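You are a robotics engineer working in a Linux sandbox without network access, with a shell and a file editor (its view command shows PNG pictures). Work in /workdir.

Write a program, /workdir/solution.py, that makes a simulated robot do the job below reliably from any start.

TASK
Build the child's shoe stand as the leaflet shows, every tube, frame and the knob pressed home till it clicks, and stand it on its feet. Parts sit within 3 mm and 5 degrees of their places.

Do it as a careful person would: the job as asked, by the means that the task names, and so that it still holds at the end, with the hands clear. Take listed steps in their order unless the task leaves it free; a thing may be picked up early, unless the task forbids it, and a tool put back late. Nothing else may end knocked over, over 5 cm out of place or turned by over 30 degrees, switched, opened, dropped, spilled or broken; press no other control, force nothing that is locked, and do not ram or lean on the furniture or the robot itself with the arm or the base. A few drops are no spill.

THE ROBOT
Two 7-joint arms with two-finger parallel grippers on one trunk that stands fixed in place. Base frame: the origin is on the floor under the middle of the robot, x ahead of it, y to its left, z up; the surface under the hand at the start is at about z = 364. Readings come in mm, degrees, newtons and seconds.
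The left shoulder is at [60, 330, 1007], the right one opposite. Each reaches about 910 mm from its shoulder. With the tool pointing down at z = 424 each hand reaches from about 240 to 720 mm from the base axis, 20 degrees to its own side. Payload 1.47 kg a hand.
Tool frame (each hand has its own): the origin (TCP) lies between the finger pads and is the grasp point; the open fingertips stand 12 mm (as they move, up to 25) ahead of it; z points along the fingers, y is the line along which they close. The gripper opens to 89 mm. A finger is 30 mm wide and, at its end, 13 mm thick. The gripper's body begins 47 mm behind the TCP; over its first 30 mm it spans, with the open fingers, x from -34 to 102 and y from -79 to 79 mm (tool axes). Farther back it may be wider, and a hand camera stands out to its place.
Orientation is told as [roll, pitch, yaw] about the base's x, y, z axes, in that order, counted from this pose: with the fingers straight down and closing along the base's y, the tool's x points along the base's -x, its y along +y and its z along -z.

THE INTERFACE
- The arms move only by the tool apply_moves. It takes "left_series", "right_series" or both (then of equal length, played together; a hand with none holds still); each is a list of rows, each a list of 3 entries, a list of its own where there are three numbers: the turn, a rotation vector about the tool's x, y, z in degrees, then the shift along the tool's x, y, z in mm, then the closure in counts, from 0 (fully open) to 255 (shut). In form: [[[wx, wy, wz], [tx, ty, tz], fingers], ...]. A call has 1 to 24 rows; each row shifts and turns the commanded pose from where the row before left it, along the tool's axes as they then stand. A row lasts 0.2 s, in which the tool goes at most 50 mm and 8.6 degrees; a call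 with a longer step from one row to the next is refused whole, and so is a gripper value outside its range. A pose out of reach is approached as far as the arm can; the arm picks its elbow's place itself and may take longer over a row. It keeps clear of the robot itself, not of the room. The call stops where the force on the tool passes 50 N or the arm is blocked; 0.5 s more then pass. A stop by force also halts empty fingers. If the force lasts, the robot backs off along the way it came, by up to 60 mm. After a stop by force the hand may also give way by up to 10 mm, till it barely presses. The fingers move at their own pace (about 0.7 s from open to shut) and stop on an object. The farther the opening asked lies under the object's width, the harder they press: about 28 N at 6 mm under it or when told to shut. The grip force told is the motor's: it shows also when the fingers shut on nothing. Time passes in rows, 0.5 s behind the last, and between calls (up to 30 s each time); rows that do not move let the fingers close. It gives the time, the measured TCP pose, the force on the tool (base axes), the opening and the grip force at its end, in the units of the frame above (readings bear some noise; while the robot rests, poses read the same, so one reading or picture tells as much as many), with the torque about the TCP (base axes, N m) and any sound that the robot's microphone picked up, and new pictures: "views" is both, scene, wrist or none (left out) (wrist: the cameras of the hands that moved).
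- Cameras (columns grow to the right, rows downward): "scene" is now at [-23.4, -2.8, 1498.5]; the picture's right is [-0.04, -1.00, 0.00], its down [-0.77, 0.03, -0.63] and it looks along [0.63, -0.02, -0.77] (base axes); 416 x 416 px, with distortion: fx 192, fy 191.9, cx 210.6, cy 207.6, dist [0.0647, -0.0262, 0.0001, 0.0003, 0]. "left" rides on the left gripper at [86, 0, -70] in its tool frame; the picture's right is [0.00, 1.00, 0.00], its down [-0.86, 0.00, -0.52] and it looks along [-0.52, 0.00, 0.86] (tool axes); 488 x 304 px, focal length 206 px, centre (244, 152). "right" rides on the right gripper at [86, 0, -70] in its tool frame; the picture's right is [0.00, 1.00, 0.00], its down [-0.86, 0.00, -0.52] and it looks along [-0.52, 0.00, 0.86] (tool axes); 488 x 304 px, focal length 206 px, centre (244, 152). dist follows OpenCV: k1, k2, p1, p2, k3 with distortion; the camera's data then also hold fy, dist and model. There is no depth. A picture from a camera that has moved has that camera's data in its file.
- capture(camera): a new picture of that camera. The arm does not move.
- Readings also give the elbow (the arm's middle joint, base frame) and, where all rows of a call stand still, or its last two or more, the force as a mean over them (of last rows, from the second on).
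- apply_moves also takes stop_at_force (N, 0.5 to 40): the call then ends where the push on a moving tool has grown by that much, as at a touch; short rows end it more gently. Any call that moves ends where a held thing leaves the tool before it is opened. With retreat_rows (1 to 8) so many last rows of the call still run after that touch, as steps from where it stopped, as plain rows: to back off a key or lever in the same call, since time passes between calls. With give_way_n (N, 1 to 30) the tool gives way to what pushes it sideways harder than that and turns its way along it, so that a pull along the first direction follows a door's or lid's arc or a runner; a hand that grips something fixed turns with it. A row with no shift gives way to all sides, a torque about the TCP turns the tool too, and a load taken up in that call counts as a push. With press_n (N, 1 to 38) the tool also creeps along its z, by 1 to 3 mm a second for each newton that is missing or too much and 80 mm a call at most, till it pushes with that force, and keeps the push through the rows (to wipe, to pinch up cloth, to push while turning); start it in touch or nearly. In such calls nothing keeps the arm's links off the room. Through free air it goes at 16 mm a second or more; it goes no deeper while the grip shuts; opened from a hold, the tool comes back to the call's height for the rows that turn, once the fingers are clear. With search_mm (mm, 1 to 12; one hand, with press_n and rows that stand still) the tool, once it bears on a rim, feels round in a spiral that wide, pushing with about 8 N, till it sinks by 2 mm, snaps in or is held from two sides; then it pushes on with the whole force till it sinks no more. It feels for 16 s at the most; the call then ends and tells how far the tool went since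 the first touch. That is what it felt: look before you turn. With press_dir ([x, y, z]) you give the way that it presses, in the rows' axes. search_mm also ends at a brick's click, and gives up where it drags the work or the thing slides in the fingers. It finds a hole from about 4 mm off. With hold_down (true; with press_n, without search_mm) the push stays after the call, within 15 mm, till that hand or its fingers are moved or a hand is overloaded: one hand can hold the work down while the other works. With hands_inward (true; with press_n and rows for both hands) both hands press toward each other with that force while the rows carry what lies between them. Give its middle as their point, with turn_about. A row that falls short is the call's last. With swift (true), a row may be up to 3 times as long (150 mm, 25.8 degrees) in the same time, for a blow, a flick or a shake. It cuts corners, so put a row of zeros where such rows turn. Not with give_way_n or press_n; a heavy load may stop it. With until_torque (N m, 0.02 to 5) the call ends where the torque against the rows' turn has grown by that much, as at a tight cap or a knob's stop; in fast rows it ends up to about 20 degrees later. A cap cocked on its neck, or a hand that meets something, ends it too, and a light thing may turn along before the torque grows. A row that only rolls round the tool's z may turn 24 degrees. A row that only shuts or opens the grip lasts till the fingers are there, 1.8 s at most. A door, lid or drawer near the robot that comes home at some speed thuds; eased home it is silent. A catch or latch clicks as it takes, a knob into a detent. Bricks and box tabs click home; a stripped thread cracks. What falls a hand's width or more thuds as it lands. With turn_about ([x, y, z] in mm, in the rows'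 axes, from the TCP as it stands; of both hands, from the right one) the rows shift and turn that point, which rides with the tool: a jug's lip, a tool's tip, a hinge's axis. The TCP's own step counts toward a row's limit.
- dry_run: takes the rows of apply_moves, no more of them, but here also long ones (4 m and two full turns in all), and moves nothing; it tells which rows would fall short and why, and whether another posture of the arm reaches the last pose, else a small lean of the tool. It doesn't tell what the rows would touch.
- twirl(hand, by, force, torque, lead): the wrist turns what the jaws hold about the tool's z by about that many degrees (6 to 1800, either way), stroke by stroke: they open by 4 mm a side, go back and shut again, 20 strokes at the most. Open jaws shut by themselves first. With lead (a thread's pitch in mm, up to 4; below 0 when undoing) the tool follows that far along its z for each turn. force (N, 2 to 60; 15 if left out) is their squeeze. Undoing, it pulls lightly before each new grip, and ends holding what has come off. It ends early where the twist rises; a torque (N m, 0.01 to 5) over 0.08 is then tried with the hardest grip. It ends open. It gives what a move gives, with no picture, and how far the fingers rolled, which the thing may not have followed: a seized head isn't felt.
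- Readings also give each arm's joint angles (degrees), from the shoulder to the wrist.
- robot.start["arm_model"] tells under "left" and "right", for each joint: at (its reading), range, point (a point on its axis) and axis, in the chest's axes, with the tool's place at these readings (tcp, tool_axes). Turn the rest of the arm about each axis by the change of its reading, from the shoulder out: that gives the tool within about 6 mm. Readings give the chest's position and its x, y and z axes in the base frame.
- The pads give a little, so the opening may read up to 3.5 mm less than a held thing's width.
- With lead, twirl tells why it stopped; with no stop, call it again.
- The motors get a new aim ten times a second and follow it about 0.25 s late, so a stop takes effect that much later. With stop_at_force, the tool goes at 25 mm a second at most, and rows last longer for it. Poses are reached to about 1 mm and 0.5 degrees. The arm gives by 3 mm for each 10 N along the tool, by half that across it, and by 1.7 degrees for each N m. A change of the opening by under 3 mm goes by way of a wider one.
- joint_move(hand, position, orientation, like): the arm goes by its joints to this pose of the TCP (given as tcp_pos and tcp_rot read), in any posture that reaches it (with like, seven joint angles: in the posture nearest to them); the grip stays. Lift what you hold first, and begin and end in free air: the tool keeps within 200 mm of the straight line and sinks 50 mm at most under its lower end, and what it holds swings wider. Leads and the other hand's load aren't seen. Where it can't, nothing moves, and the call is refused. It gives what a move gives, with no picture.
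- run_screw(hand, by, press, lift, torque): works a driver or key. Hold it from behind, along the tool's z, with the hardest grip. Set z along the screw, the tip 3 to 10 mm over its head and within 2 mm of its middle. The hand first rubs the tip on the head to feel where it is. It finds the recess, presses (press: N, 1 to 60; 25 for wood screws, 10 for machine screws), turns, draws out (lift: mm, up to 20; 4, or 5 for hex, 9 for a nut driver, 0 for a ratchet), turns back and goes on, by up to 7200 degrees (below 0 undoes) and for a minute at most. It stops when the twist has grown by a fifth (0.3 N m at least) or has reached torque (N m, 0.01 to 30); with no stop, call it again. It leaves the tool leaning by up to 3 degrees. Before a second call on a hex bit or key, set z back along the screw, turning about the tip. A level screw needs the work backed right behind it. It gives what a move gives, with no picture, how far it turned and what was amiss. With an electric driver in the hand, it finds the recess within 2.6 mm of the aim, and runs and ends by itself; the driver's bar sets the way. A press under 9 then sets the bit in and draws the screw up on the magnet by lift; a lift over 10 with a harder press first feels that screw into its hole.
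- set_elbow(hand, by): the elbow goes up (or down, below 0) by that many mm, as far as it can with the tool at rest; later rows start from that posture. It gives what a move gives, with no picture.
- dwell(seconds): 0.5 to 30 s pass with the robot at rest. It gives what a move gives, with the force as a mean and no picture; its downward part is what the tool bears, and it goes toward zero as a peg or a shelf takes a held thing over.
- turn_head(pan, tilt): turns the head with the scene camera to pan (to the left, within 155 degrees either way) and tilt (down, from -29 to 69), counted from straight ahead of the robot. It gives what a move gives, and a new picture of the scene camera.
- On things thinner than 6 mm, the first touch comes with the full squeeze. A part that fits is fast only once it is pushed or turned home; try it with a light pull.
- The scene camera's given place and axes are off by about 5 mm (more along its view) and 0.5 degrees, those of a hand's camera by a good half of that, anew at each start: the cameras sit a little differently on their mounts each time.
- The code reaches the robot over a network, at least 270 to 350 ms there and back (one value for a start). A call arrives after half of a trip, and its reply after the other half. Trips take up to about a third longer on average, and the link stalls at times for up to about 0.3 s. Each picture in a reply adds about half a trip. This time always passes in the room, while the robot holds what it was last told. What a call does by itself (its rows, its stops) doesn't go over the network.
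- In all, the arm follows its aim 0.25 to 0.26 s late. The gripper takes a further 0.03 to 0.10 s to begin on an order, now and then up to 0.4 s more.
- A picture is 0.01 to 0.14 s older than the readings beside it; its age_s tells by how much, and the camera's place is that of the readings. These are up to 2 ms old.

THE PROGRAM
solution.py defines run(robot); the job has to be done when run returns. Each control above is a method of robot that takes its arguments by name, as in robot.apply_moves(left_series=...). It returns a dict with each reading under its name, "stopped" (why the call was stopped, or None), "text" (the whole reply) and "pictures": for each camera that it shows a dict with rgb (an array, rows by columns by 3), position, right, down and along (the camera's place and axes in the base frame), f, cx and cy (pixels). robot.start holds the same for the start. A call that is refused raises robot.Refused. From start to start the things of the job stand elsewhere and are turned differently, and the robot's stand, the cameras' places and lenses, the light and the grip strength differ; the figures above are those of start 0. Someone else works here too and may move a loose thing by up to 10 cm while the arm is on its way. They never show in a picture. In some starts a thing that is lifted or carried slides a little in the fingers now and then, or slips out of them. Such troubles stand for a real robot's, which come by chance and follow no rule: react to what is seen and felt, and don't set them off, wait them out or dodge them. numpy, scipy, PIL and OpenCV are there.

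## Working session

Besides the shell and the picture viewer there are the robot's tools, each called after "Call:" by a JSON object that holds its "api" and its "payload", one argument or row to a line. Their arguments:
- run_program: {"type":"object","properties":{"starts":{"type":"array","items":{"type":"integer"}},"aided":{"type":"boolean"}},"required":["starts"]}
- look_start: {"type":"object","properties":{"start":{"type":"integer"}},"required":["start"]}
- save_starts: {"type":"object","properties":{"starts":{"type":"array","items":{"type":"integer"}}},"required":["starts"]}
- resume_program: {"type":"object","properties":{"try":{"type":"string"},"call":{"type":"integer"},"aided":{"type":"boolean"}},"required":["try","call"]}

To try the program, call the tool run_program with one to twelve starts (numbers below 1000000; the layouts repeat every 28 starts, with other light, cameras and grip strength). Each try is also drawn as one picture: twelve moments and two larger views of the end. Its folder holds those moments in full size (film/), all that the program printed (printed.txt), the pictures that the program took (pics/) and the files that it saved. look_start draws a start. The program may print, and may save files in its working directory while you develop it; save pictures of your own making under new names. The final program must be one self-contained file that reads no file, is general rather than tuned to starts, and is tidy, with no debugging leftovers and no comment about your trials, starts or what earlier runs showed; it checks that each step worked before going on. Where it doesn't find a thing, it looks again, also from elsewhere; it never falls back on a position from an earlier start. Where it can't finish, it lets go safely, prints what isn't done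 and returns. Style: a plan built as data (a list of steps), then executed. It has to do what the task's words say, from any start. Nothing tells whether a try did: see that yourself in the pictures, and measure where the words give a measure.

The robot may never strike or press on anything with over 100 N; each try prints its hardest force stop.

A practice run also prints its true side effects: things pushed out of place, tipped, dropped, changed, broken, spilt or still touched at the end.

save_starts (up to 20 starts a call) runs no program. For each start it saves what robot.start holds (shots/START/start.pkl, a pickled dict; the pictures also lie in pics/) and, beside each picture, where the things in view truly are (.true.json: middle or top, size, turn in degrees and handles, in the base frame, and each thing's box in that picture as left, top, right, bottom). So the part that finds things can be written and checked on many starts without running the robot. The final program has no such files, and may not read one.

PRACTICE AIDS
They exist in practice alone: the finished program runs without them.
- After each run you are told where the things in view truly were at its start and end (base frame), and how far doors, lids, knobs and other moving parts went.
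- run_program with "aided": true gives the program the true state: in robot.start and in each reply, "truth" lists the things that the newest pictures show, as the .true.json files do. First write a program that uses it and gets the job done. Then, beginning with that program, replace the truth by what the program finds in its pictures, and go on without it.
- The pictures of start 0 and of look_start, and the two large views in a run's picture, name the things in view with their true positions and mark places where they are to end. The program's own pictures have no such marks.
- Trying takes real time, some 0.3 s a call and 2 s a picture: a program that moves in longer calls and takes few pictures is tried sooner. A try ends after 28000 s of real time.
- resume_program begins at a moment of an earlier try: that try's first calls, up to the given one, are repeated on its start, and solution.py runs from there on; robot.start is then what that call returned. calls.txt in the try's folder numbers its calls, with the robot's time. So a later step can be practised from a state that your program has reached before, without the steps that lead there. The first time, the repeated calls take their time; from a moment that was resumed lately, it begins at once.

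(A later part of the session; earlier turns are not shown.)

```bash
cd /workdir && cat src/c_vision.py
```

```text
# ------------------------------------------------------------------ vision

class View:
    """One picture, with its camera's geometry."""

    def __init__(self, picture, eye, opening=None):
        self.eye = eye
        self.rgb = np.asarray(picture["rgb"], np.float32)
        self.height, self.width = self.rgb.shape[:2]
        self.given = rigid(np.array([picture[k] for k in ("right", "down", "along")], float).T,
                           picture["position"])
        self.focal = np.array([picture["f"], picture.get("fy", picture["f"])], float)
        self.centre = np.array([picture["cx"], picture["cy"]], float) - 0.5
        self.dist = np.array(picture.get("dist", [0, 0]), float)[:2]
        self.opening = opening
        self.maps = {}

    @property
    def camera(self):
        return self.given @ self.eye.error

    @property
    def tool(self):
        return self.given @ inv(MOUNT)

    def project(self, points, camera=None):
        local = apply(inv(self.camera if camera is None else camera), points)
        xy = local[..., :2] / np.maximum(local[..., 2:], 5.0)
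        r2 = np.minimum((xy ** 2).sum(-1, keepdims=True), 2.5)
        return np.clip(xy * (1 + self.dist[0] * r2 + self.dist[1] * r2 ** 2) * self.focal
                       + self.centre, -4000, 4000)

    def inside(self, pixels, margin=2):
        return ((pixels >= margin) & (pixels <= [self.width - 1 - margin, self.height - 1 - margin])).all(-1)

    def sample(self, image, pixels):
        pixels = np.asarray(pixels, np.float32)
        grid = pixels.reshape(-1, pixels.shape[-2], 2)
        values = cv2.remap(image, grid[..., 0], grid[..., 1], cv2.INTER_CUBIC, borderMode=cv2.BORDER_REPLICATE)
        return values.reshape(pixels.shape[:-1] + image.shape[2:])

    def mask(self, pieces, scale=1):
        """Where the convex pieces (base frame) lie in the picture."""
        mask = np.zeros((self.height * scale, self.width * scale), np.uint8)
        for piece in pieces:
            hull = cv2.convexHull(self.project(piece).astype(np.float32))[:, 0]
            cv2.fillConvexPoly(mask, np.round(((hull + 0.5) * scale - 0.5) * 16).astype(np.int32), 1, shift=4)
        return mask

    def hidden(self, blockers=()):
        fingers = [] if self.opening is None else [apply(self.tool, p) for p in finger_pieces(self.opening)]
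        return cv2.dilate(self.mask(fingers + list(blockers)), np.ones((5, 5), np.uint8)).astype(np.float32)

    def table_colour(self):
        """The commonest colour where the table top is expected."""
        grid = np.array([[x, y, TABLE_GUESS] for x in range(560, 960, 10) for y in range(-450, 450, 10)])
        pixels = self.project(grid)
        pixels = pixels[self.inside(pixels) & (self.sample(self.hidden(), pixels) < 0.5)]
        if len(pixels) < 100:
            pixels = np.array([[u, v] for u in range(0, self.width, 8) for v in range(0, self.height // 2, 8)])
        colours = self.sample(self.rgb, pixels) + 1
        colour = np.median(colours, 0)
        for _ in range(4):
            off = np.log(np.maximum(colours, 1) / colour)
            apart = np.ptp(off, axis=1) + 0.15 * abs(off.mean(1))
            colour = np.median(colours[apart <= np.percentile(apart, 40)], 0)
        return np.maximum(colour, 5).astype(np.float32)

    def map(self, colour):
        """How strongly each pixel has this colour, the table counting as neutral."""
        if not self.maps:
            table = self.table_colour()
            if self.eye.tint is None:
                self.eye.tint = table / table.mean()
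            r, g, b = cv2.split(cv2.GaussianBlur(self.rgb, (0, 0), 0.6) / (self.eye.tint * table.mean()))
            grey = (r + g + b) / 3
            self.maps = {"blue": b - r, "red": r - 2 * g + b, "wood": g - b, "grey": grey,
                         "white": grey, "pale": b, "bright": np.minimum(r, np.minimum(g, b)),
                         "dark": 1 - np.maximum(r, np.maximum(g, b))}
        return self.maps[colour]


class Eye:
    """What is learnt about one camera: how it sits on its mount, and its colour cast."""

    def __init__(self):
        self.error = np.eye(4)
        self.tint = None


def nudge(six):
    return rigid(turn(six[3:]), six[:3])


def plan_view(view, colour, z, box, cell, blockers):
    """The colour map seen from straight above on the plane z, and where it is valid."""
    x, y = np.meshgrid(np.arange(box[0], box[1], cell), np.arange(box[2], box[3], cell))
    pixels = view.project(np.stack([x, y, np.full_like(x, z)], -1))
    valid = view.inside(pixels) & (view.sample(view.hidden(blockers), pixels) < 0.5)
    return view.sample(view.map(colour), pixels), valid


def longest_run(flags, values):
    ends = np.flatnonzero(np.diff(np.r_[0, flags, 0])).reshape(-1, 2)
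    if not len(ends):
        raise Trouble("the table was not found")
    first, last = max(ends, key=lambda run: run[1] - run[0])
    return float(values[first]), float(values[last - 1])


def table_limits(view, z, middle, things):
    """The table's front edge and the leaflet's foot (x), and the sides of both (y)."""
    x, y = np.meshgrid(np.arange(380, 1200, 4.0), middle + np.arange(-700, 701, 4.0))
    pixels = view.project(np.stack([x, y, np.full_like(x, z)], -1))
    off = np.log(np.maximum(view.sample(view.rgb, pixels), 1) / view.table_colour())
    apart = np.ptp(off, axis=2) + 0.35 * abs(off.mean(2))
    apart[view.sample(view.hidden(things), pixels) > 0.5] = 0
    apart[~view.inside(pixels)] = 1
    x, y = x[0], y[:, 0]
    near, far = longest_run(np.percentile(apart[abs(y - middle) < 170], 35, axis=0) < 0.085, x)
    sides = longest_run(np.percentile(apart[:, (x > near) & (x < far)], 35, axis=1) < 0.085, y)
    behind = np.median(apart[:, (x > far) & (x < far + 80)], axis=1) > 0.085
    return near, far, sides, longest_run(behind & (y > sides[0] + 30) & (y < sides[1] - 30), y)


def search(view, name, z, box=(420, 1100, -750, 750), count=3, blockers=()):
    """Rough poses (score, pose) of a part that lies flat on the plane z, the best first."""
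    shape, cell = SHAPES[name], 2.0 if name == "knob" else 4.0
    half = 13 if name == "knob" else 42
    pad = half * cell
    wide = (box[0] - pad, box[1] + pad, box[2] - pad, box[3] + pad)
    image, valid = plan_view(view, shape.colour, z + shape.top, wide, cell, blockers)
    if name in ("white", "knob", "shelf"):
        image = np.clip(image - 1, 0, 0.5)
    else:
        image = np.clip(image, 0, 0.25 if name == "board" else 0.5)
    image = (image * valid).astype(np.float32)
    found = []
    for yaw in [0] if name == "knob" else range(-180, 180 if name in BAR_HEIGHT else 0, 5):
        fine = np.zeros(((2 * half + 1) * 4,) * 2, np.uint8)
        for piece in shape.traced:
            corners = (apply(flat(0, 0, 0, yaw) @ shape.lying, piece)[:, :2] / cell + half + 0.5) * 4
            cv2.fillConvexPoly(fine, cv2.convexHull(np.round(corners - 0.5).astype(np.int32)), 255)
        body = cv2.resize(fine, (2 * half + 1,) * 2, interpolation=cv2.INTER_AREA).astype(np.float32) / 255
        around = cv2.dilate((body > 0.5).astype(np.uint8), np.ones((11, 11), np.uint8)) * (body < 0.05)
        kernel = (body / body.sum() - around / around.sum()).astype(np.float32)
        score = cv2.matchTemplate(image, kernel, cv2.TM_CCORR)
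        for _ in range(2):
            _, best, _, (i, j) = cv2.minMaxLoc(score)
            found.append((best, flat(box[0] + i * cell, box[2] + j * cell, z, yaw)))
            cv2.circle(score, (i, j), int(half * 0.7), -1.0, -1)
    distinct = []
    for score, pose in sorted(found, key=lambda item: -item[0]):
        if all(gap(pose, other)[0] > half * cell * 0.5 or (name in BAR_HEIGHT and gap(pose, other)[1] > 25)
               for _, other in distinct):
            distinct.append((score, pose))
    return [(score, pose @ shape.lying) for score, pose in distinct[:count]]


def outline(view, shape, pose, hidden):
    """Points of the shape's outline (own axes) that the view should show, with their normals."""
    points, normals = [], []
    for piece in shape.traced:
        pixels = view.project(apply(pose, piece))
        hull = cv2.convexHull(pixels.astype(np.float32), returnPoints=False)[:, 0]
        middle = pixels[hull].mean(0)
        for a, b in zip(hull, np.roll(hull, -1)):
            edge = pixels[b] - pixels[a]
            if norm(edge) > 0.3:
                normal = np.array([edge[1], -edge[0]]) / norm(edge)
                count = int(np.clip(norm(edge) / 2.5, 1, 150))
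                shares = (np.arange(count)[:, None] + 0.5) / count
                points.append(piece[a] + shares * (piece[b] - piece[a]))
                normals.append(np.tile(normal * np.sign(normal @ (pixels[a] - middle)), (count, 1)))
    if not points:
        return np.zeros((0, 3)), np.zeros((0, 2))
    points, normals = np.vstack(points), np.vstack(normals)
    pixels = view.project(apply(pose, points))
    keep = view.inside(pixels, 5) & (view.sample(hidden, pixels) < 0.5)
    keep &= apply(inv(view.camera) @ pose, points)[:, 2] > 25
    own = view.mask([apply(pose, piece) for piece in shape.pieces], 3)
    for out in (1.0, 2.5, 4.0):
        cells = np.clip(((pixels + out * normals + 0.5) * 3).astype(int), 0, [own.shape[1] - 1, own.shape[0] - 1])
        keep &= own[cells[:, 1], cells[:, 0]] == 0
    return points[keep], normals[keep]


class Trace:
    """The edges found in a view near a shape's expected outline."""

    def __init__(self, view, shape, pose, hidden, span):
        points, normals = outline(view, shape, pose, hidden)
        self.view, self.expected = view, len(points)
        self.points, self.normals, self.pixels = points[:0], normals[:0], normals[:0]
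        if len(points) < 8:
            return
        pixels = view.project(apply(pose, points))
        offsets = np.arange(-span - 1, span + 1.01, 0.25)
        profile = view.sample(view.map(shape.colour), pixels[:, None] + normals[:, None] * offsets[None, :, None])
        drop, offsets = profile[:, :-6] - profile[:, 6:], offsets[3:-3]
        best = (drop * (1 - 0.3 * (offsets / (span + 1)) ** 2)).argmax(1)
        inner, rows = np.clip(best, 1, len(offsets) - 2), np.arange(len(best))
        a, b, c = drop[rows, inner - 1], drop[rows, inner], drop[rows, inner + 1]
        at = offsets[inner] + np.clip(0.125 * (a - c) / np.minimum(a - 2 * b + c, -1e-9), -0.4, 0.4)
        keep = (best == inner) & (b > max(0.25 * np.percentile(b, 70), 0.025))
        self.points, self.normals = points[keep], normals[keep]
        self.pixels = (pixels + normals * at[:, None])[keep]

    def errors(self, pose, camera=None):
        return ((self.view.project(apply(pose, self.points), camera) - self.pixels) * self.normals).sum(1)


def solve(errors, spread, rounds=3):
    """Robust least squares for parameters that are expected within their spread of zero."""
    spread = np.asarray(spread, float)
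    x = np.zeros(len(spread))
    first = errors(x)
    slopes = np.array([(errors(step) - first) / 0.01 for step in 0.01 * np.eye(len(x))]).T
    for _ in range(rounds * 2):
        now = first + slopes @ x
        weight = 1 / (1 + (now / max(0.5, 2 * np.median(abs(now)))) ** 2)
        x = -np.linalg.solve(slopes.T @ (slopes * weight[:, None]) + np.diag(2 / spread ** 2),
                             slopes.T @ (first * weight))
    return x


FLAT = (30, 30, 1e-3, 1e-3, 1e-3, 10)
ROUND = (30, 30, 1e-3, 1e-3, 1e-3, 1e-3)
LYING = (1e-3, 30, 30, 10, 1e-3, 1e-3)
FREE = (20, 20, 20, 8, 8, 8)


class Fit:
    """A shape's pose refined on the edges in one or more views."""

    def __init__(self, views, name, pose, freedom=FLAT, blockers=(), spans=(7, 5, 3, 2)):
        shape = SHAPES[name]
        hidden = [view.hidden(blockers) for view in views]
        self.count = self.share = 0
        for span in spans:
            self.pose = pose
            self.traces = [Trace(view, shape, pose, mask, span) for view, mask in zip(views, hidden)]
            if sum(len(trace.points) for trace in self.traces) < 12:
                return
            pose = pose @ nudge(solve(lambda x: self.errors(self.pose @ nudge(x)), freedom))
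        self.pose = pose
        self.count = int((abs(self.errors(pose)) < 1.0).sum())
        self.share = self.count / sum(trace.expected for trace in self.traces)

    def errors(self, pose):
        return np.concatenate([trace.errors(pose) for trace in self.traces])

    def good(self, count, share=0.55):
        return self.count >= count and self.share >= share
```

```bash
cd /workdir && cat src/d_plan.py src/e_arm.py
```

```text
# ------------------------------------------------------------------ reach and room

SHOULDER = {"left": np.array([60.0, 330.0, 1007.0]), "right": np.array([60.0, -330.0, 1007.0])}
SIDE = {"left": 1, "right": -1}
WRIST_BACK, WRIST_OFFSET, WRIST_REACH = 247.0, 76.0, 638.0
UPPER_ARM, FOREARM = 298.0, 351.0
FINGER_TIP, FINGER_HALF = 24.5, 15.0


def outward(hand, place):
    """The direction from a shoulder to a place, seen from above."""
    return heading(np.asarray(place)[:2] - SHOULDER[hand][:2])


def facing(hand, tool):
    """How far the tool is turned from facing straight away from its shoulder."""
    return wrap(heading(tool[:3, 1]) + 90 - outward(hand, tool[:3, 3]))


def spare_reach(hand, tool):
    """How much farther the arm could stretch; below zero where the pose is not reached."""
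    axis = tool[:3, 2]
    span = SHOULDER[hand] - (tool[:3, 3] - WRIST_BACK * axis)
    along = span @ axis
    spare = WRIST_REACH - np.hypot(along, norm(span - along * axis) - WRIST_OFFSET)
    return float(min(spare, 3 * (140 - abs(facing(hand, tool)))))


def hand_balls(opening):
    """The gripper and wrist as balls (x, y, z, radius) in the tool frame."""
    half = opening / 2
    balls = [(0, 0, -82, 36), (0, 0, -125, 45), (0, 0, -170, 48), (0, 0, -215, 50), (0, 0, -250, 50),
             (84, 0, -76, 26), (50, 0, -85, 25)]
    for s in (1, -1):
        balls += [(x, s * (half + 5), z, 7) for x in (-9, 9) for z in (17, 2, -13)]
        balls += [(0, s * (half + 14), -30, 16), (0, s * (half / 2 + 36), -58, 20), (0, s * 26, -85, 34)]
    return np.array(balls, float)


def frame_balls(colour):
    balls = [(*(np.array(a) + t * (np.array(b) - np.array(a))), 8, 8)
             for a, b in BARS for t in np.linspace(0.02, 0.98, 12)]
    balls += [(*s, z, 13) for s in SOCKETS for z in {13, max(13, BOSS_HEIGHT[colour] - 12)}]
    return np.array(balls, float)


def tube_balls(name):
    return np.array([[0, 0, z, TUBE_WIDTH[name] / 2] for z in np.linspace(6, TUBE_LENGTH - 6, 12)])


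def box(pose, size):
    """A box that stands on the origin of the pose."""
    return pose @ rigid(None, [0, 0, size[2] / 2]), np.array(size, float) / 2


def frame_boxes(colour, pose):
    boxes = [box(pose @ flat(*(np.add(a, b) / 2), 0, heading(np.subtract(b, a))),
                 (norm(np.subtract(b, a)), BAR, BAR_HEIGHT[colour])) for a, b in BARS]
    return boxes + [box(pose @ flat(*s, 0, 0), (25, 25, BOSS_HEIGHT[colour])) for s in SOCKETS]


def box_corners(item):
    return apply(item[0], item[1] * np.array(list(itertools.product((1, -1), repeat=3))))


def arm_balls(hand, tools):
    """The middles of balls along the wrist and the forearm, with the elbow up."""
    axes = tools[:, :3, 2]
    back = tools[:, :3, 3] - WRIST_BACK * axes
    wrist = back + WRIST_OFFSET * unit(across(SHOULDER[hand] - back, axes))
    span = wrist - SHOULDER[hand]
    length = np.minimum(np.linalg.norm(span, axis=1, keepdims=True), UPPER_ARM + FOREARM - 1)
    along = (UPPER_ARM ** 2 - FOREARM ** 2 + length ** 2) / (2 * length)
    elbow = SHOULDER[hand] + along * unit(span) \
        + 0.8 * np.sqrt(np.maximum(UPPER_ARM ** 2 - along ** 2, 0)) * unit(across(np.array([0, 0, 1.0]), unit(span)))
    return np.vstack([wrist + share * (elbow - wrist) for share in (0, 0.15, 0.3, 0.45, 0.6)])


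def room(poses, balls, boxes, hand=None):
    """The least gap (40 at most) between the boxes and the balls, taken through the poses by that hand."""
    poses = np.array(poses)
    middles = (poses[:, None, :3, :3] @ balls[None, :, :3, None])[..., 0] + poses[:, None, :3, 3]
    middles, radii = middles.reshape(-1, 3), np.tile(balls[:, 3], len(poses))
    if hand:
        arm = arm_balls(hand, poses)
        middles, radii = np.vstack([middles, arm]), np.r_[radii, np.full(len(arm), 66.0)]
    least = 40.0
    for pose, half in boxes:
        near = abs(middles[:, 2] - pose[2, 3]) < abs(pose[2, :3]) @ half + radii + least
        if near.any():
            out = abs((middles[near] - pose[:3, 3]) @ pose[:3, :3]) - half
            distance = np.sqrt((np.maximum(out, 0) ** 2).sum(1)) + np.minimum(out.max(1), 0)
            least = min(least, float((distance - radii[near]).min()))
    return least


def bar_grasp(place, direction, tilt, clearance=2.0):
    """The tool, in a frame's axes, with its fingertips astride a bar and just off the table."""
    t = np.radians(tilt)
    ahead = FINGER_TIP * np.sin(t) - FINGER_HALF * np.cos(t) * min(tilt / 35, 1)
    along = np.array([np.cos(np.radians(direction)), np.sin(np.radians(direction))])
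    return tool_at([*(np.array(place) - ahead * along),
                    FINGER_TIP * np.cos(t) + FINGER_HALF * np.sin(t) + clearance], direction, tilt)


def frame_grasps():
    """(cost, tool in the frame's axes); those near the frame's middle cost least."""
    roof = heading([110 - KNEE, -RAIL])
    bars = [(0, (35, 0), 90), (14, (-80, 0), 90), (18, (-15, RAIL), 0), (18, (-15, -RAIL), 0),
            (22, (88, 43), roof), (22, (88, -43), -roof)]
    return [(cost + abs(tilt - 22) * 0.35, bar_grasp(place, direction + back, tilt))
            for cost, place, direction in bars for back in (0, 180) for tilt in range(0, 60, 5)]


FRAME_GRASPS = frame_grasps()
BAR_OPENING, FRAME_HOVER = 32.0, 22.0


def carry_ways(hand, start, hover):
    """Ways for a frame from where it lies to just over its place, the simplest first."""
    high = hover[2, 3] - start[2, 3]
    for lift in (50, 170):
        up = shifted(start, z=lift)
        if lift > high:
            yield [start, up, shifted(hover, z=lift - high), hover]
            yield [start, up, flat(*hover[:2, 3], up[2, 3], yaw_of(start)), shifted(hover, z=lift - high), hover]
    for aside, x in itertools.product((SIDE[hand] * 230, SIDE[hand] * 290, SIDE[hand] * 360, -SIDE[hand] * 250), (0, -70, 60)):
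        via = shifted(hover, x=x, y=aside, z=max(10, 75 - high))
        over = shifted(hover, z=max(0, 75 - high))
        for lift in (75, 130, 35):
            up = shifted(start, z=lift)
            yield [start, up, via, over, hover]
            yield [start, up, flat(*via[:2, 3], max(up[2, 3], start[2, 3] + 75), yaw_of(start)), via, over, hover]


def plan_carry(colour, start, goal, boxes, worst=np.inf):
    """The best (hand, grasp, way of the frame) to take a frame to just over its goal, or None."""
    hover = shifted(goal, z=FRAME_HOVER)
    balls, body = hand_balls(BAR_OPENING), frame_balls(colour)
    choices = []
    for hand, (cost, grasp) in itertools.product(SIDE, FRAME_GRASPS):
        spare = min(spare_reach(hand, pose @ grasp) for pose in (start, shifted(start, z=60), goal, shifted(hover, z=20)))
        cost += 0.5 * max(0, 25 - spare)
        if spare > 0 and cost < worst:
            choices.append((cost, hand, grasp))
    ways = {hand: [[way, None, None] for way in carry_ways(hand, start, hover)] for hand in SIDE}
    for _, hand, grasp in sorted(choices, key=lambda item: item[0]):
        if room([shifted(pose, z=z) @ grasp for pose in (start, goal) for z in (0, 30, 60)], balls, boxes, hand) < 3:
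            continue
        for entry in ways[hand]:
            way, steps, free = entry
            if free is False or any(spare_reach(hand, pose @ grasp) < 0 for pose in way):
                continue
            if free is None:
                steps = entry[1] = between(way[1:], 25, 8)
                free = entry[2] = (room(between([shifted(start, z=32), way[1]], 15, 8), body, boxes) > 2
                                   and room(steps, body, boxes) > 8)
            if free and all(spare_reach(hand, pose @ grasp) >= 0 for pose in steps) \
                    and room([pose @ grasp for pose in steps], balls, boxes, hand) > 10:
                return hand, grasp, way
    return None


def least_tilt(hand, places, azimuth=None, spare=25, tilts=range(25, 65, 5)):
    """The most upright tilt of the tool with which the hand reaches all the places."""
    for tilt in tilts:
        if all(spare_reach(hand, tool_at(place, outward(hand, place) if azimuth is None else azimuth, tilt)) > spare
               for place in places):
            return tilt
    return None


def find_way(hand, start, goal, balls, boxes):
    """Tool poses from start to goal, over or round whatever stands between."""
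    ways = []
    sideways = [(0, 0), (0, 140 * SIDE[hand]), (0, 240 * SIDE[hand]), (-140, 0), (0, -140 * SIDE[hand])]
    for rise, (x, y), end in itertools.product((0, 40, 80, 130, 190, 250, 320), sideways, (0, 1)):
        top = min(start[2, 3], goal[2, 3]) + rise
        a, b = (shifted(pose, z=max(0, top - pose[2, 3])) for pose in (start, goal))
        vias = [shifted((a, b)[end], x, y, max(a[2, 3], b[2, 3]) - (a, b)[end][2, 3])] if x or y else []
        if abs(facing(hand, a) - facing(hand, b)) > 120:       # the wrist must turn by way of its middle
            place = vias[0][:3, 3] if vias else (a[:3, 3] + b[:3, 3]) / 2
            half = (facing(hand, a) + facing(hand, b)) / 2 + outward(hand, place) - heading(a[:3, 1]) - 90
            vias = [rigid(turn([0, 0, half]) @ a[:3, :3], place)]
        if vias or not end:
            ways.append([start, a, *vias, b, goal])
    tight = min(12, room([start, goal], balls, boxes, hand)) - 1.5
    short = min(0, spare_reach(hand, start), spare_reach(hand, goal)) - 1
    best = min(0, tight), None
    for way in sorted(ways, key=lambda way: sum(gap(a, b)[0] for a, b in zip(way, way[1:]))):
        over = [way[1]] + between(way[1:-1], 20, 8)
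        legs = between(way[:2], 20, 8) + between(way[-2:], 20, 8)
        if all(spare_reach(hand, pose) > short for pose in over) and room(legs, balls, boxes, hand) > tight:
            free = room(over, balls, boxes, hand)
            if free > 12:
                return way[1:]
            best = max(best, (free, way[1:]), key=lambda item: item[0])
    if best[1] is None:
        raise Trouble(f"the {hand} hand has no free way")
    return best[1]


def carried(balls, pose):
    """Balls given in a part's axes, in the axes of the tool that holds it at this pose."""
    return np.c_[apply(pose, balls[:, :3]), balls[:, 3]]


STAND_LIFT = 30.0


def raising_way(base, end):
    """Poses of the blue frame as the stand is tipped over its feet, lifted, and brought upright over its place."""
    feet = apply(base, [FOOT, 0, 0])
    way = []
    for angle in np.linspace(0, 90, 19):
        share = np.interp(angle, [20, 85], [0, 1])
        place = feet + share * (end[:3, 3] - feet) + [0, 0, np.interp(angle, [30, 52], [0, STAND_LIFT])]
        way.append(rigid(blend(base, end, share)[:3, :3] @ turn([0, -angle, 0]), place) @ rigid(None, [-FOOT, 0, 0]))
    return way


# ------------------------------------------------------------------ the robot

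SHUT = 255


def closure_for(opening):
    return int(np.interp(opening, [0, 36.8, 53.8, 89], [SHUT, 150, 100, 0]))


def opening_at(closure):
    return float(np.interp(closure, [0, 100, 150, SHUT], [89, 53.8, 36.8, 0]))


class Link:
    """Passes calls to the robot and keeps its latest readings and what it heard."""

    def __init__(self, robot):
        self.robot = robot
        self.state = dict(robot.start)
        self.sounds = []

    def call(self, name, **arguments):
        try:
            reply = getattr(self.robot, name)(**arguments)
        except self.robot.Refused as refusal:
            raise Trouble(f"{name} was refused: {refusal}") from refusal
        self.state.update(reply)
        for line in reply["text"].splitlines():
            if line.startswith("heard"):
                self.sounds.append(line.partition(":")[2].strip())
        return reply

    def snaps(self):
        return sum(sound.count("snap") + sound.count("click") for sound in self.sounds)


class Load:
    """What a hand holds: its name, its width between the pads, and its pose in the tool frame."""

    def __init__(self, name, width, pose, balls):
        self.name, self.width, self.pose, self.balls = name, width, pose, balls


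class Arm:
    def __init__(self, link, name):
        self.link, self.name, self.side = link, name, SIDE[name]
        self.eye = Eye()
        self.offset = np.zeros(3)       # the camera's data place the tool better than the readings
        self.closure = 0
        self.aim = self.pose
        self.rest = tool_at([470, self.side * 480, 1100], self.side * 20, 20)
        self.load = None

    def reading(self, what):
        return self.link.state[f"{self.name}_{what}"]

    @property
    def pose(self):
        rotation = Rotation.from_euler("xyz", self.reading("tcp_rot"), degrees=True).as_matrix()
        return rigid(rotation @ TOOL_ZERO, np.array(self.reading("tcp_pos")) + self.offset)

    @property
    def force(self):
        return np.array(self.reading("force"), float)

    @property
    def opening(self):
        return float(self.reading("opening"))

    @property
    def holds(self):
        return self.load is not None and -4.5 < self.opening - self.load.width < 4.5

    @property
    def balls(self):
        balls = hand_balls(max(self.opening, opening_at(self.closure)))
        return np.vstack([balls, carried(self.load.balls, self.load.pose)]) if self.load else balls

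    def rows(self, poses):
        steps = [inv(a) @ b for a, b in zip([self.aim] + poses, poses)]
        return [[turn_of(step).round(4).tolist(), step[:3, 3].round(3).tolist(), self.closure] for step in steps]

    def move(self, *targets, step=40.0, angle=7.5, rest=0, **options):
        """Goes through the poses. Returns why it was stopped, or None."""
        way = between([self.aim, *targets], step, angle)
        way += [way[-1]] * rest
        for first in range(0, len(way), 24):
            part = way[first:first + 24]
            reply = self.link.call("apply_moves", **{f"{self.name}_series": self.rows(part)}, **options)
            self.aim = part[-1]
            if reply["stopped"]:
                self.aim = self.pose
                return str(reply["stopped"])
        return None

    def go(self, *targets, **options):
        """A move through free air."""
        stopped = self.move(*targets, **options)
        self.aim = self.pose
        distance, turned = gap(self.pose, targets[-1])
        if stopped or distance > 12 or turned > 5:
            raise Trouble(f"the {self.name} arm did not get there ({stopped or 'out of reach'})")

    def settle(self, target, within=0.9):
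        """Goes to a pose nearby and works off what is left."""
        for _ in range(3):
            distance, turned = gap(self.pose, target)
            if distance < within and turned < 0.4:
                break
            self.aim = self.pose
            self.go(target, step=20)

    def press(self, depth, force, step=3):
        """Goes straight down till it meets this force. Returns whether it did."""
        return self.move(shifted(self.aim, z=-depth), step=step, stop_at_force=force) is not None

    def can_follow(self, *targets):
        reply = self.link.call("dry_run", **{f"{self.name}_series": self.rows(list(targets))})
        return "fall short" not in reply["text"]

    def grip(self, closure):
        self.closure = closure
        self.move(self.aim)

    def look(self):
        picture = self.link.call("capture", camera=self.name)["pictures"][self.name]
        view = View(picture, self.eye, self.opening)
        change = view.tool[:3, 3] - self.pose[:3, 3]
        if norm(self.offset + change) < 4:
            self.offset = self.offset + change
            self.aim = shifted(self.aim, *change)
        return view

    def swing(self, target):
        """Goes by the joints, into the posture with the elbow up."""
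        angles = Rotation.from_matrix(target[:3, :3] @ TOOL_ZERO).as_euler("xyz", degrees=True)
        base = -self.side * outward(self.name, target[:3, 3])
        self.link.call("joint_move", hand=self.name, position=(target[:3, 3] - self.offset).tolist(),
                       orientation=angles.tolist(), like=[base, 0, 0, 100, 0, 70, 0])
        self.aim = self.pose
```

```bash
cd /workdir && cat src/f_bench.py
```

```text
# ------------------------------------------------------------------ what is on the table

FRAMES = ("blue", "white", "red")
HOLES = (-2 * HOLE_PITCH, -HOLE_PITCH, 0.0, HOLE_PITCH, 2 * HOLE_PITCH)
ENOUGH = {"blue": 60, "white": 50, "red": 60, "left": 50, "right": 50, "knob": 12, "shelf": 40, "handrail": 40}


def kind(name):
    """The boards are named after the hand on whose side they lie."""
    return "board" if name in SIDE else name


class Bench:
    """Where the things are, as last seen."""

    def __init__(self):
        self.z = TABLE_GUESS
        self.near = self.far = self.sides = self.leaflet = None
        self.poses = {}
        self.stock = {board: dict.fromkeys(HOLES, "shelf") for board in SIDE}
        self.built = []
        self.fallen = {}        # where things were when they left the fingers
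        self.filled = {colour: set() for colour in FRAMES}

    def seat(self, colour, socket):
        """The pose of a tube's lower end in a frame's socket."""
        return self.poses[colour] @ flat(*SOCKETS[socket], BOSS_HEIGHT[colour] - SOCKET_DEPTH, 0)

    def hole(self, board, place):
        return self.poses[board] @ flat(place, HOLE_ROW, HOLE_FLOOR, 0)

    def boxes_of(self, name):
        pose = self.poses[name]
        if name == "knob":
            return [box(pose, (KNOB_WIDTH, KNOB_WIDTH, KNOB_HEIGHT))]
        if name in TUBE_WIDTH:
            return [box(pose, (TUBE_WIDTH[name], TUBE_WIDTH[name], TUBE_LENGTH))]
        if name in SIDE:
            return [box(pose, (240, 120, BOARD_HEIGHT))] + [
                box(self.hole(name, place), (16, 16, TUBE_LENGTH)) for place in self.stock[name]]
        return frame_boxes(name, pose) + [
            box(self.seat(name, socket), (16, 16, TUBE_LENGTH)) for socket in self.filled[name]]

    def things(self, without=()):
        return [item for name in self.poses if name not in without for item in self.boxes_of(name)]

    def boxes(self, without=()):
        """All that a hand or its load must keep clear of, but for the table top."""
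        if self.leaflet is None:
            return self.things(without)
        foot = rigid(turn([0, 20, 0]), [self.far, np.mean(self.leaflet), self.z])
        return self.things(without) + [box(foot @ flat(20, 0, 0, 0), (40, np.ptp(self.leaflet), 300))]

    def on_table(self, points, margin=0):
        x, y = np.asarray(points)[..., 0], np.asarray(points)[..., 1]
        return bool(((x > self.near + margin) & (y > self.sides[0] + margin) & (y < self.sides[1] - margin)).all())

    def fit(self, views, name, pose=None, freedom=None, **options):
        pose = self.poses[name] if pose is None else pose
        blockers = [box_corners(item) for item in self.things([] if name in (*SIDE, *self.built) else [name])]
        if name in self.built and lean_of(pose) > 20:
            blockers = []
        blockers = [corners for corners in blockers if corners[:, 2].max() > pose[2, 3] + 35]
        freedom = freedom or (ROUND if name == "knob" else LYING if name in TUBE_WIDTH else FLAT)
        return Fit(views, kind(name), pose, freedom, blockers, **options)

    def levels(self, name):
        """The heights at which a thing may rest."""
        if name in self.built:
            return [self.z + LEVEL[name]]
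        if name == "knob":
            return [self.z + BOARD_HEIGHT, self.z]
        if name not in self.fallen:
            return [self.z]
        if name in TUBE_WIDTH:
            tops = [LEVEL[colour] + BOSS_HEIGHT[colour] - 5 for colour in self.built[1:]]
        else:
            tops = [LEVEL[name] + 8] * bool(self.built)
        return [self.z + height for height in (5, BOARD_HEIGHT, *tops)]

    def guesses(self, view, name, around=None, reach=0):
        """Rough poses of a thing in a view, near a place or anywhere on the table, the best first."""
        area = (self.near - 10, self.far + 80, *self.sides) if around is None else (
            around[0] - reach, around[0] + reach, around[1] - reach, around[1] + reach)
        blockers = []
        if name in TUBE_WIDTH:
            alike = [item for other in ("white", "knob") if other in self.poses for item in self.boxes_of(other)]
            tall = [item for item in self.boxes([name]) if item[1][2] > 50]
            floor = box(flat(self.near - 200, np.mean(self.sides), self.z, 0), (400, 1400, 0))
            blockers = [box_corners(item) for item in (*alike, *tall, floor)]
        poses = []
        for _, pose in sorted((found for z in self.levels(name) for found in search(view, kind(name), z, area, 3, blockers)),
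                              key=lambda found: -found[0]):
            if name in SIDE and abs(wrap(yaw_of(pose) - yaw_of(self.poses[name]))) > 90:
                pose = pose @ flat(0, 0, 0, 180)
            if self.plausible(name, pose):
                poses.append(pose)
        return poses

    def plausible(self, name, pose):
        if name == "knob":
            over = any((abs(apply(inv(self.poses[board]), pose[:3, 3])[:2]) < [120, 60]).all() for board in SIDE)
            return over == (pose[2, 3] > self.z + 10) and all(
                room([pose], np.array([[0, 0, 0, 1.0]]), frame_boxes(colour, flat(*self.poses[colour][:2, 3], pose[2, 3] - 5, yaw_of(self.poses[colour])))) > 8
                for colour in FRAMES if colour not in self.built)
        return name not in SIDE or all(gap(pose, self.poses[other])[0] > 100 for other in SIDE if other != name)

    def spot(self, view, name, around, reach):
        """Searches one view for a thing that rests level; returns its best fit, or None."""
        fits = [self.fit([view], name, pose) for pose in self.guesses(view, name, around, reach)]
        fits = [fit for fit in fits if fit.good(ENOUGH[name] * 1.5, 0.65)]
        return max(fits, key=lambda fit: fit.count * fit.share, default=None)

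    def spot_slanted(self, views, name, around):
        """Searches several views for a thing that may lie at a slant; returns its best fit, or None."""
        fits = [self.fit(views, name, pose, FREE, spans=(12, 9, 7, 5, 3, 2))
                for view in views[:2] for pose in self.guesses(view, name, around, 130)[:4]]
        for fit in fits: log('     slanted', fit.count, fit.share, six(fit.pose))  # DEV
        fits = [fit for fit in fits if fit.good(ENOUGH[name] * 3, 0.5) and (
            name not in TUBE_WIDTH or room([fit.pose], tube_balls(name), self.boxes([name])) > -6)]
        return max(fits, key=lambda fit: fit.count * fit.share, default=None)

    def update(self, view, name):
        """Corrects a thing's pose from a view; returns whether the view shows it."""
        fit = self.fit([view], name)
        log('   see', name, fit.count, fit.share, six(inv(self.poses[name]) @ fit.pose)[[0, 1, 5]])  # DEV
        if name in self.built and fit.good(25, 0.8):
            self.move(name, fit.pose)
            return True
        if not fit.good(ENOUGH[name], 0.7):
            other = self.spot(view, name, self.poses[name][:3, 3], 130)
            if other and other.count > 1.15 * fit.count:
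                fit = other
                log('   spotted', name, fit.count, fit.share, six(inv(self.poses[name]) @ fit.pose)[[0, 1, 5]])  # DEV
        if fit.good(ENOUGH[name]):
            self.move(name, fit.pose)
        return fit.good(ENOUGH[name])

    def piece(self, name):
        """The parts that are in one piece with this one."""
        return self.built if name in self.built else [name]

    def move(self, name, pose):
        for other in set(self.piece(name)) - {name}:
            self.poses[other] = pose @ inv(self.poses[name]) @ self.poses[other]
        self.poses[name] = pose

    def calibrate(self, views):
        """Finds how a hand's camera sits on its mount, and with it where the things in its views lie."""
        eye = views[0].eye
        for spans in ((9, 6, 4), (3, 2)):
            seen = {}
            for name in (*FRAMES, *SIDE):
                fits = [fit for fit in (self.fit([view], name, spans=spans) for view in views) if fit.good(80, 0.5)]
                fits = [fit for fit in fits if gap(fit.pose, fits[0].pose)[0] < 15]
                if len(fits) > 1:
                    seen[name] = fits
            if len(seen) < 2:
                raise Trouble("too little was seen to calibrate a hand's camera")

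            def poses(x):
                return [fits[0].pose @ flat(x[6 + 3 * i], x[7 + 3 * i], 0, x[8 + 3 * i])
                        for i, fits in enumerate(seen.values())]

            def errors(x):
                return np.concatenate([trace.errors(pose, trace.view.camera @ nudge(x[:6]))
                                       for pose, fits in zip(poses(x), seen.values())
                                       for fit in fits for trace in fit.traces])

            x = solve(errors, [3, 3, 3, 0.4, 0.4, 0.4] + [10, 10, 5] * len(seen))
            log('calib', six(eye.error @ nudge(x[:6])), float(np.median(abs(errors(x)))), {k: len(v) for k, v in seen.items()})  # DEV
            eye.error = eye.error @ nudge(x[:6])
            self.poses.update(zip(seen, poses(x)))

    def read_stock(self, views, board):
        """Finds the black handrail, which tells along which side of the board the tubes stand."""
        def brightness(choice):
            pose = self.poses[board] @ flat(0, 0, 0, choice[0]) @ flat(choice[1], HOLE_ROW, 0, 0)
            line = apply(pose, [[0, 0, z] for z in range(60, 141, 8)])
            values = []
            for view in views:
                pixels = view.project(line)
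                shown = view.inside(pixels) & (view.sample(view.hidden(), pixels) < 0.5)
                values += list(view.sample(view.map("grey"), pixels)[shown])
            return np.mean(values) if len(values) > 5 else np.inf

        half_turn, place = min(itertools.product((0, 180), HOLES), key=brightness)
        log('stock', board, half_turn, place, np.array([brightness(c) for c in itertools.product((0, 180), HOLES)]))  # DEV
        self.poses[board] = self.poses[board] @ flat(0, 0, 0, half_turn)
        self.stock[board] = {**dict.fromkeys(HOLES, "shelf"), place: "handrail"}

    def choose_site(self):
        """The blue frame's place: apex toward the robot, near the table's edge, clear of all else."""
        body, boxes = frame_balls("blue"), self.boxes(["blue"])
        middle = (self.poses["left"][1, 3] + self.poses["right"][1, 3]) / 2
        best = np.inf, None
        for x, y, yaw in itertools.product((0, 10, 20, 35), range(-90, 91, 10), (180, 172, 188)):
            pose = flat(self.near + 135 + x, middle + y, self.z, yaw)
            free = room([pose], body, boxes)
            cost = 3 * max(0, 22 - free) + 0.3 * x + 0.1 * abs(y) + 0.15 * abs(middle + y) + 0.8 * abs(yaw - 180)
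            if free > 3 and cost < best[0]:
                best = cost, pose
        if best[1] is None:
            raise Trouble("there is no room to build")
        return best[1]

    def free_places(self, name, body, close_to):
        """Where else a part could rest on the table, the nearest places first."""
        boxes, yaw = self.boxes([name]), yaw_of(close_to)
        places = itertools.product(np.arange(self.near + 60, self.far - 20, 30),
                                   np.arange(self.sides[0] + 100, self.sides[1] - 100, 40),
                                   range(-180, 180, 30) if name in FRAMES else [0])
        for x, y, turned in sorted(places, key=lambda p: norm(p[:2] - close_to[:2, 3]) + 1.2 * abs(p[2])):
            pose = flat(x, y, self.z, yaw + turned)
            if self.on_table(apply(pose, body[:, :3]), 10) and room([pose], body, boxes) > 10:
                yield pose

    def standing_place(self):
        """Where the blue frame's feet go when the stand is raised, so that all its feet are clear."""
        base = self.poses["blue"]
        feet = np.array([[-w, v, 10, 10] for w in range(0, int(STAND_LENGTH) + 1, 15) for v in (-RAIL, 0, RAIL)], float)
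        boxes = self.boxes(self.built)
        x = self.near + np.clip((self.far - self.near - STAND_LENGTH) / 2 - 15, 25, 50)
        places = [flat(x, base[1, 3] + y, self.z, yaw) for y in range(-100, 101, 10) for yaw in (180, 172, 188)]
        return min(places, key=lambda pose: 3 * max(0, 20 - room([pose], feet, boxes))
                   + 0.1 * abs(pose[1, 3] - base[1, 3]) + 0.3 * abs(wrap(yaw_of(pose) - yaw_of(base))))
```

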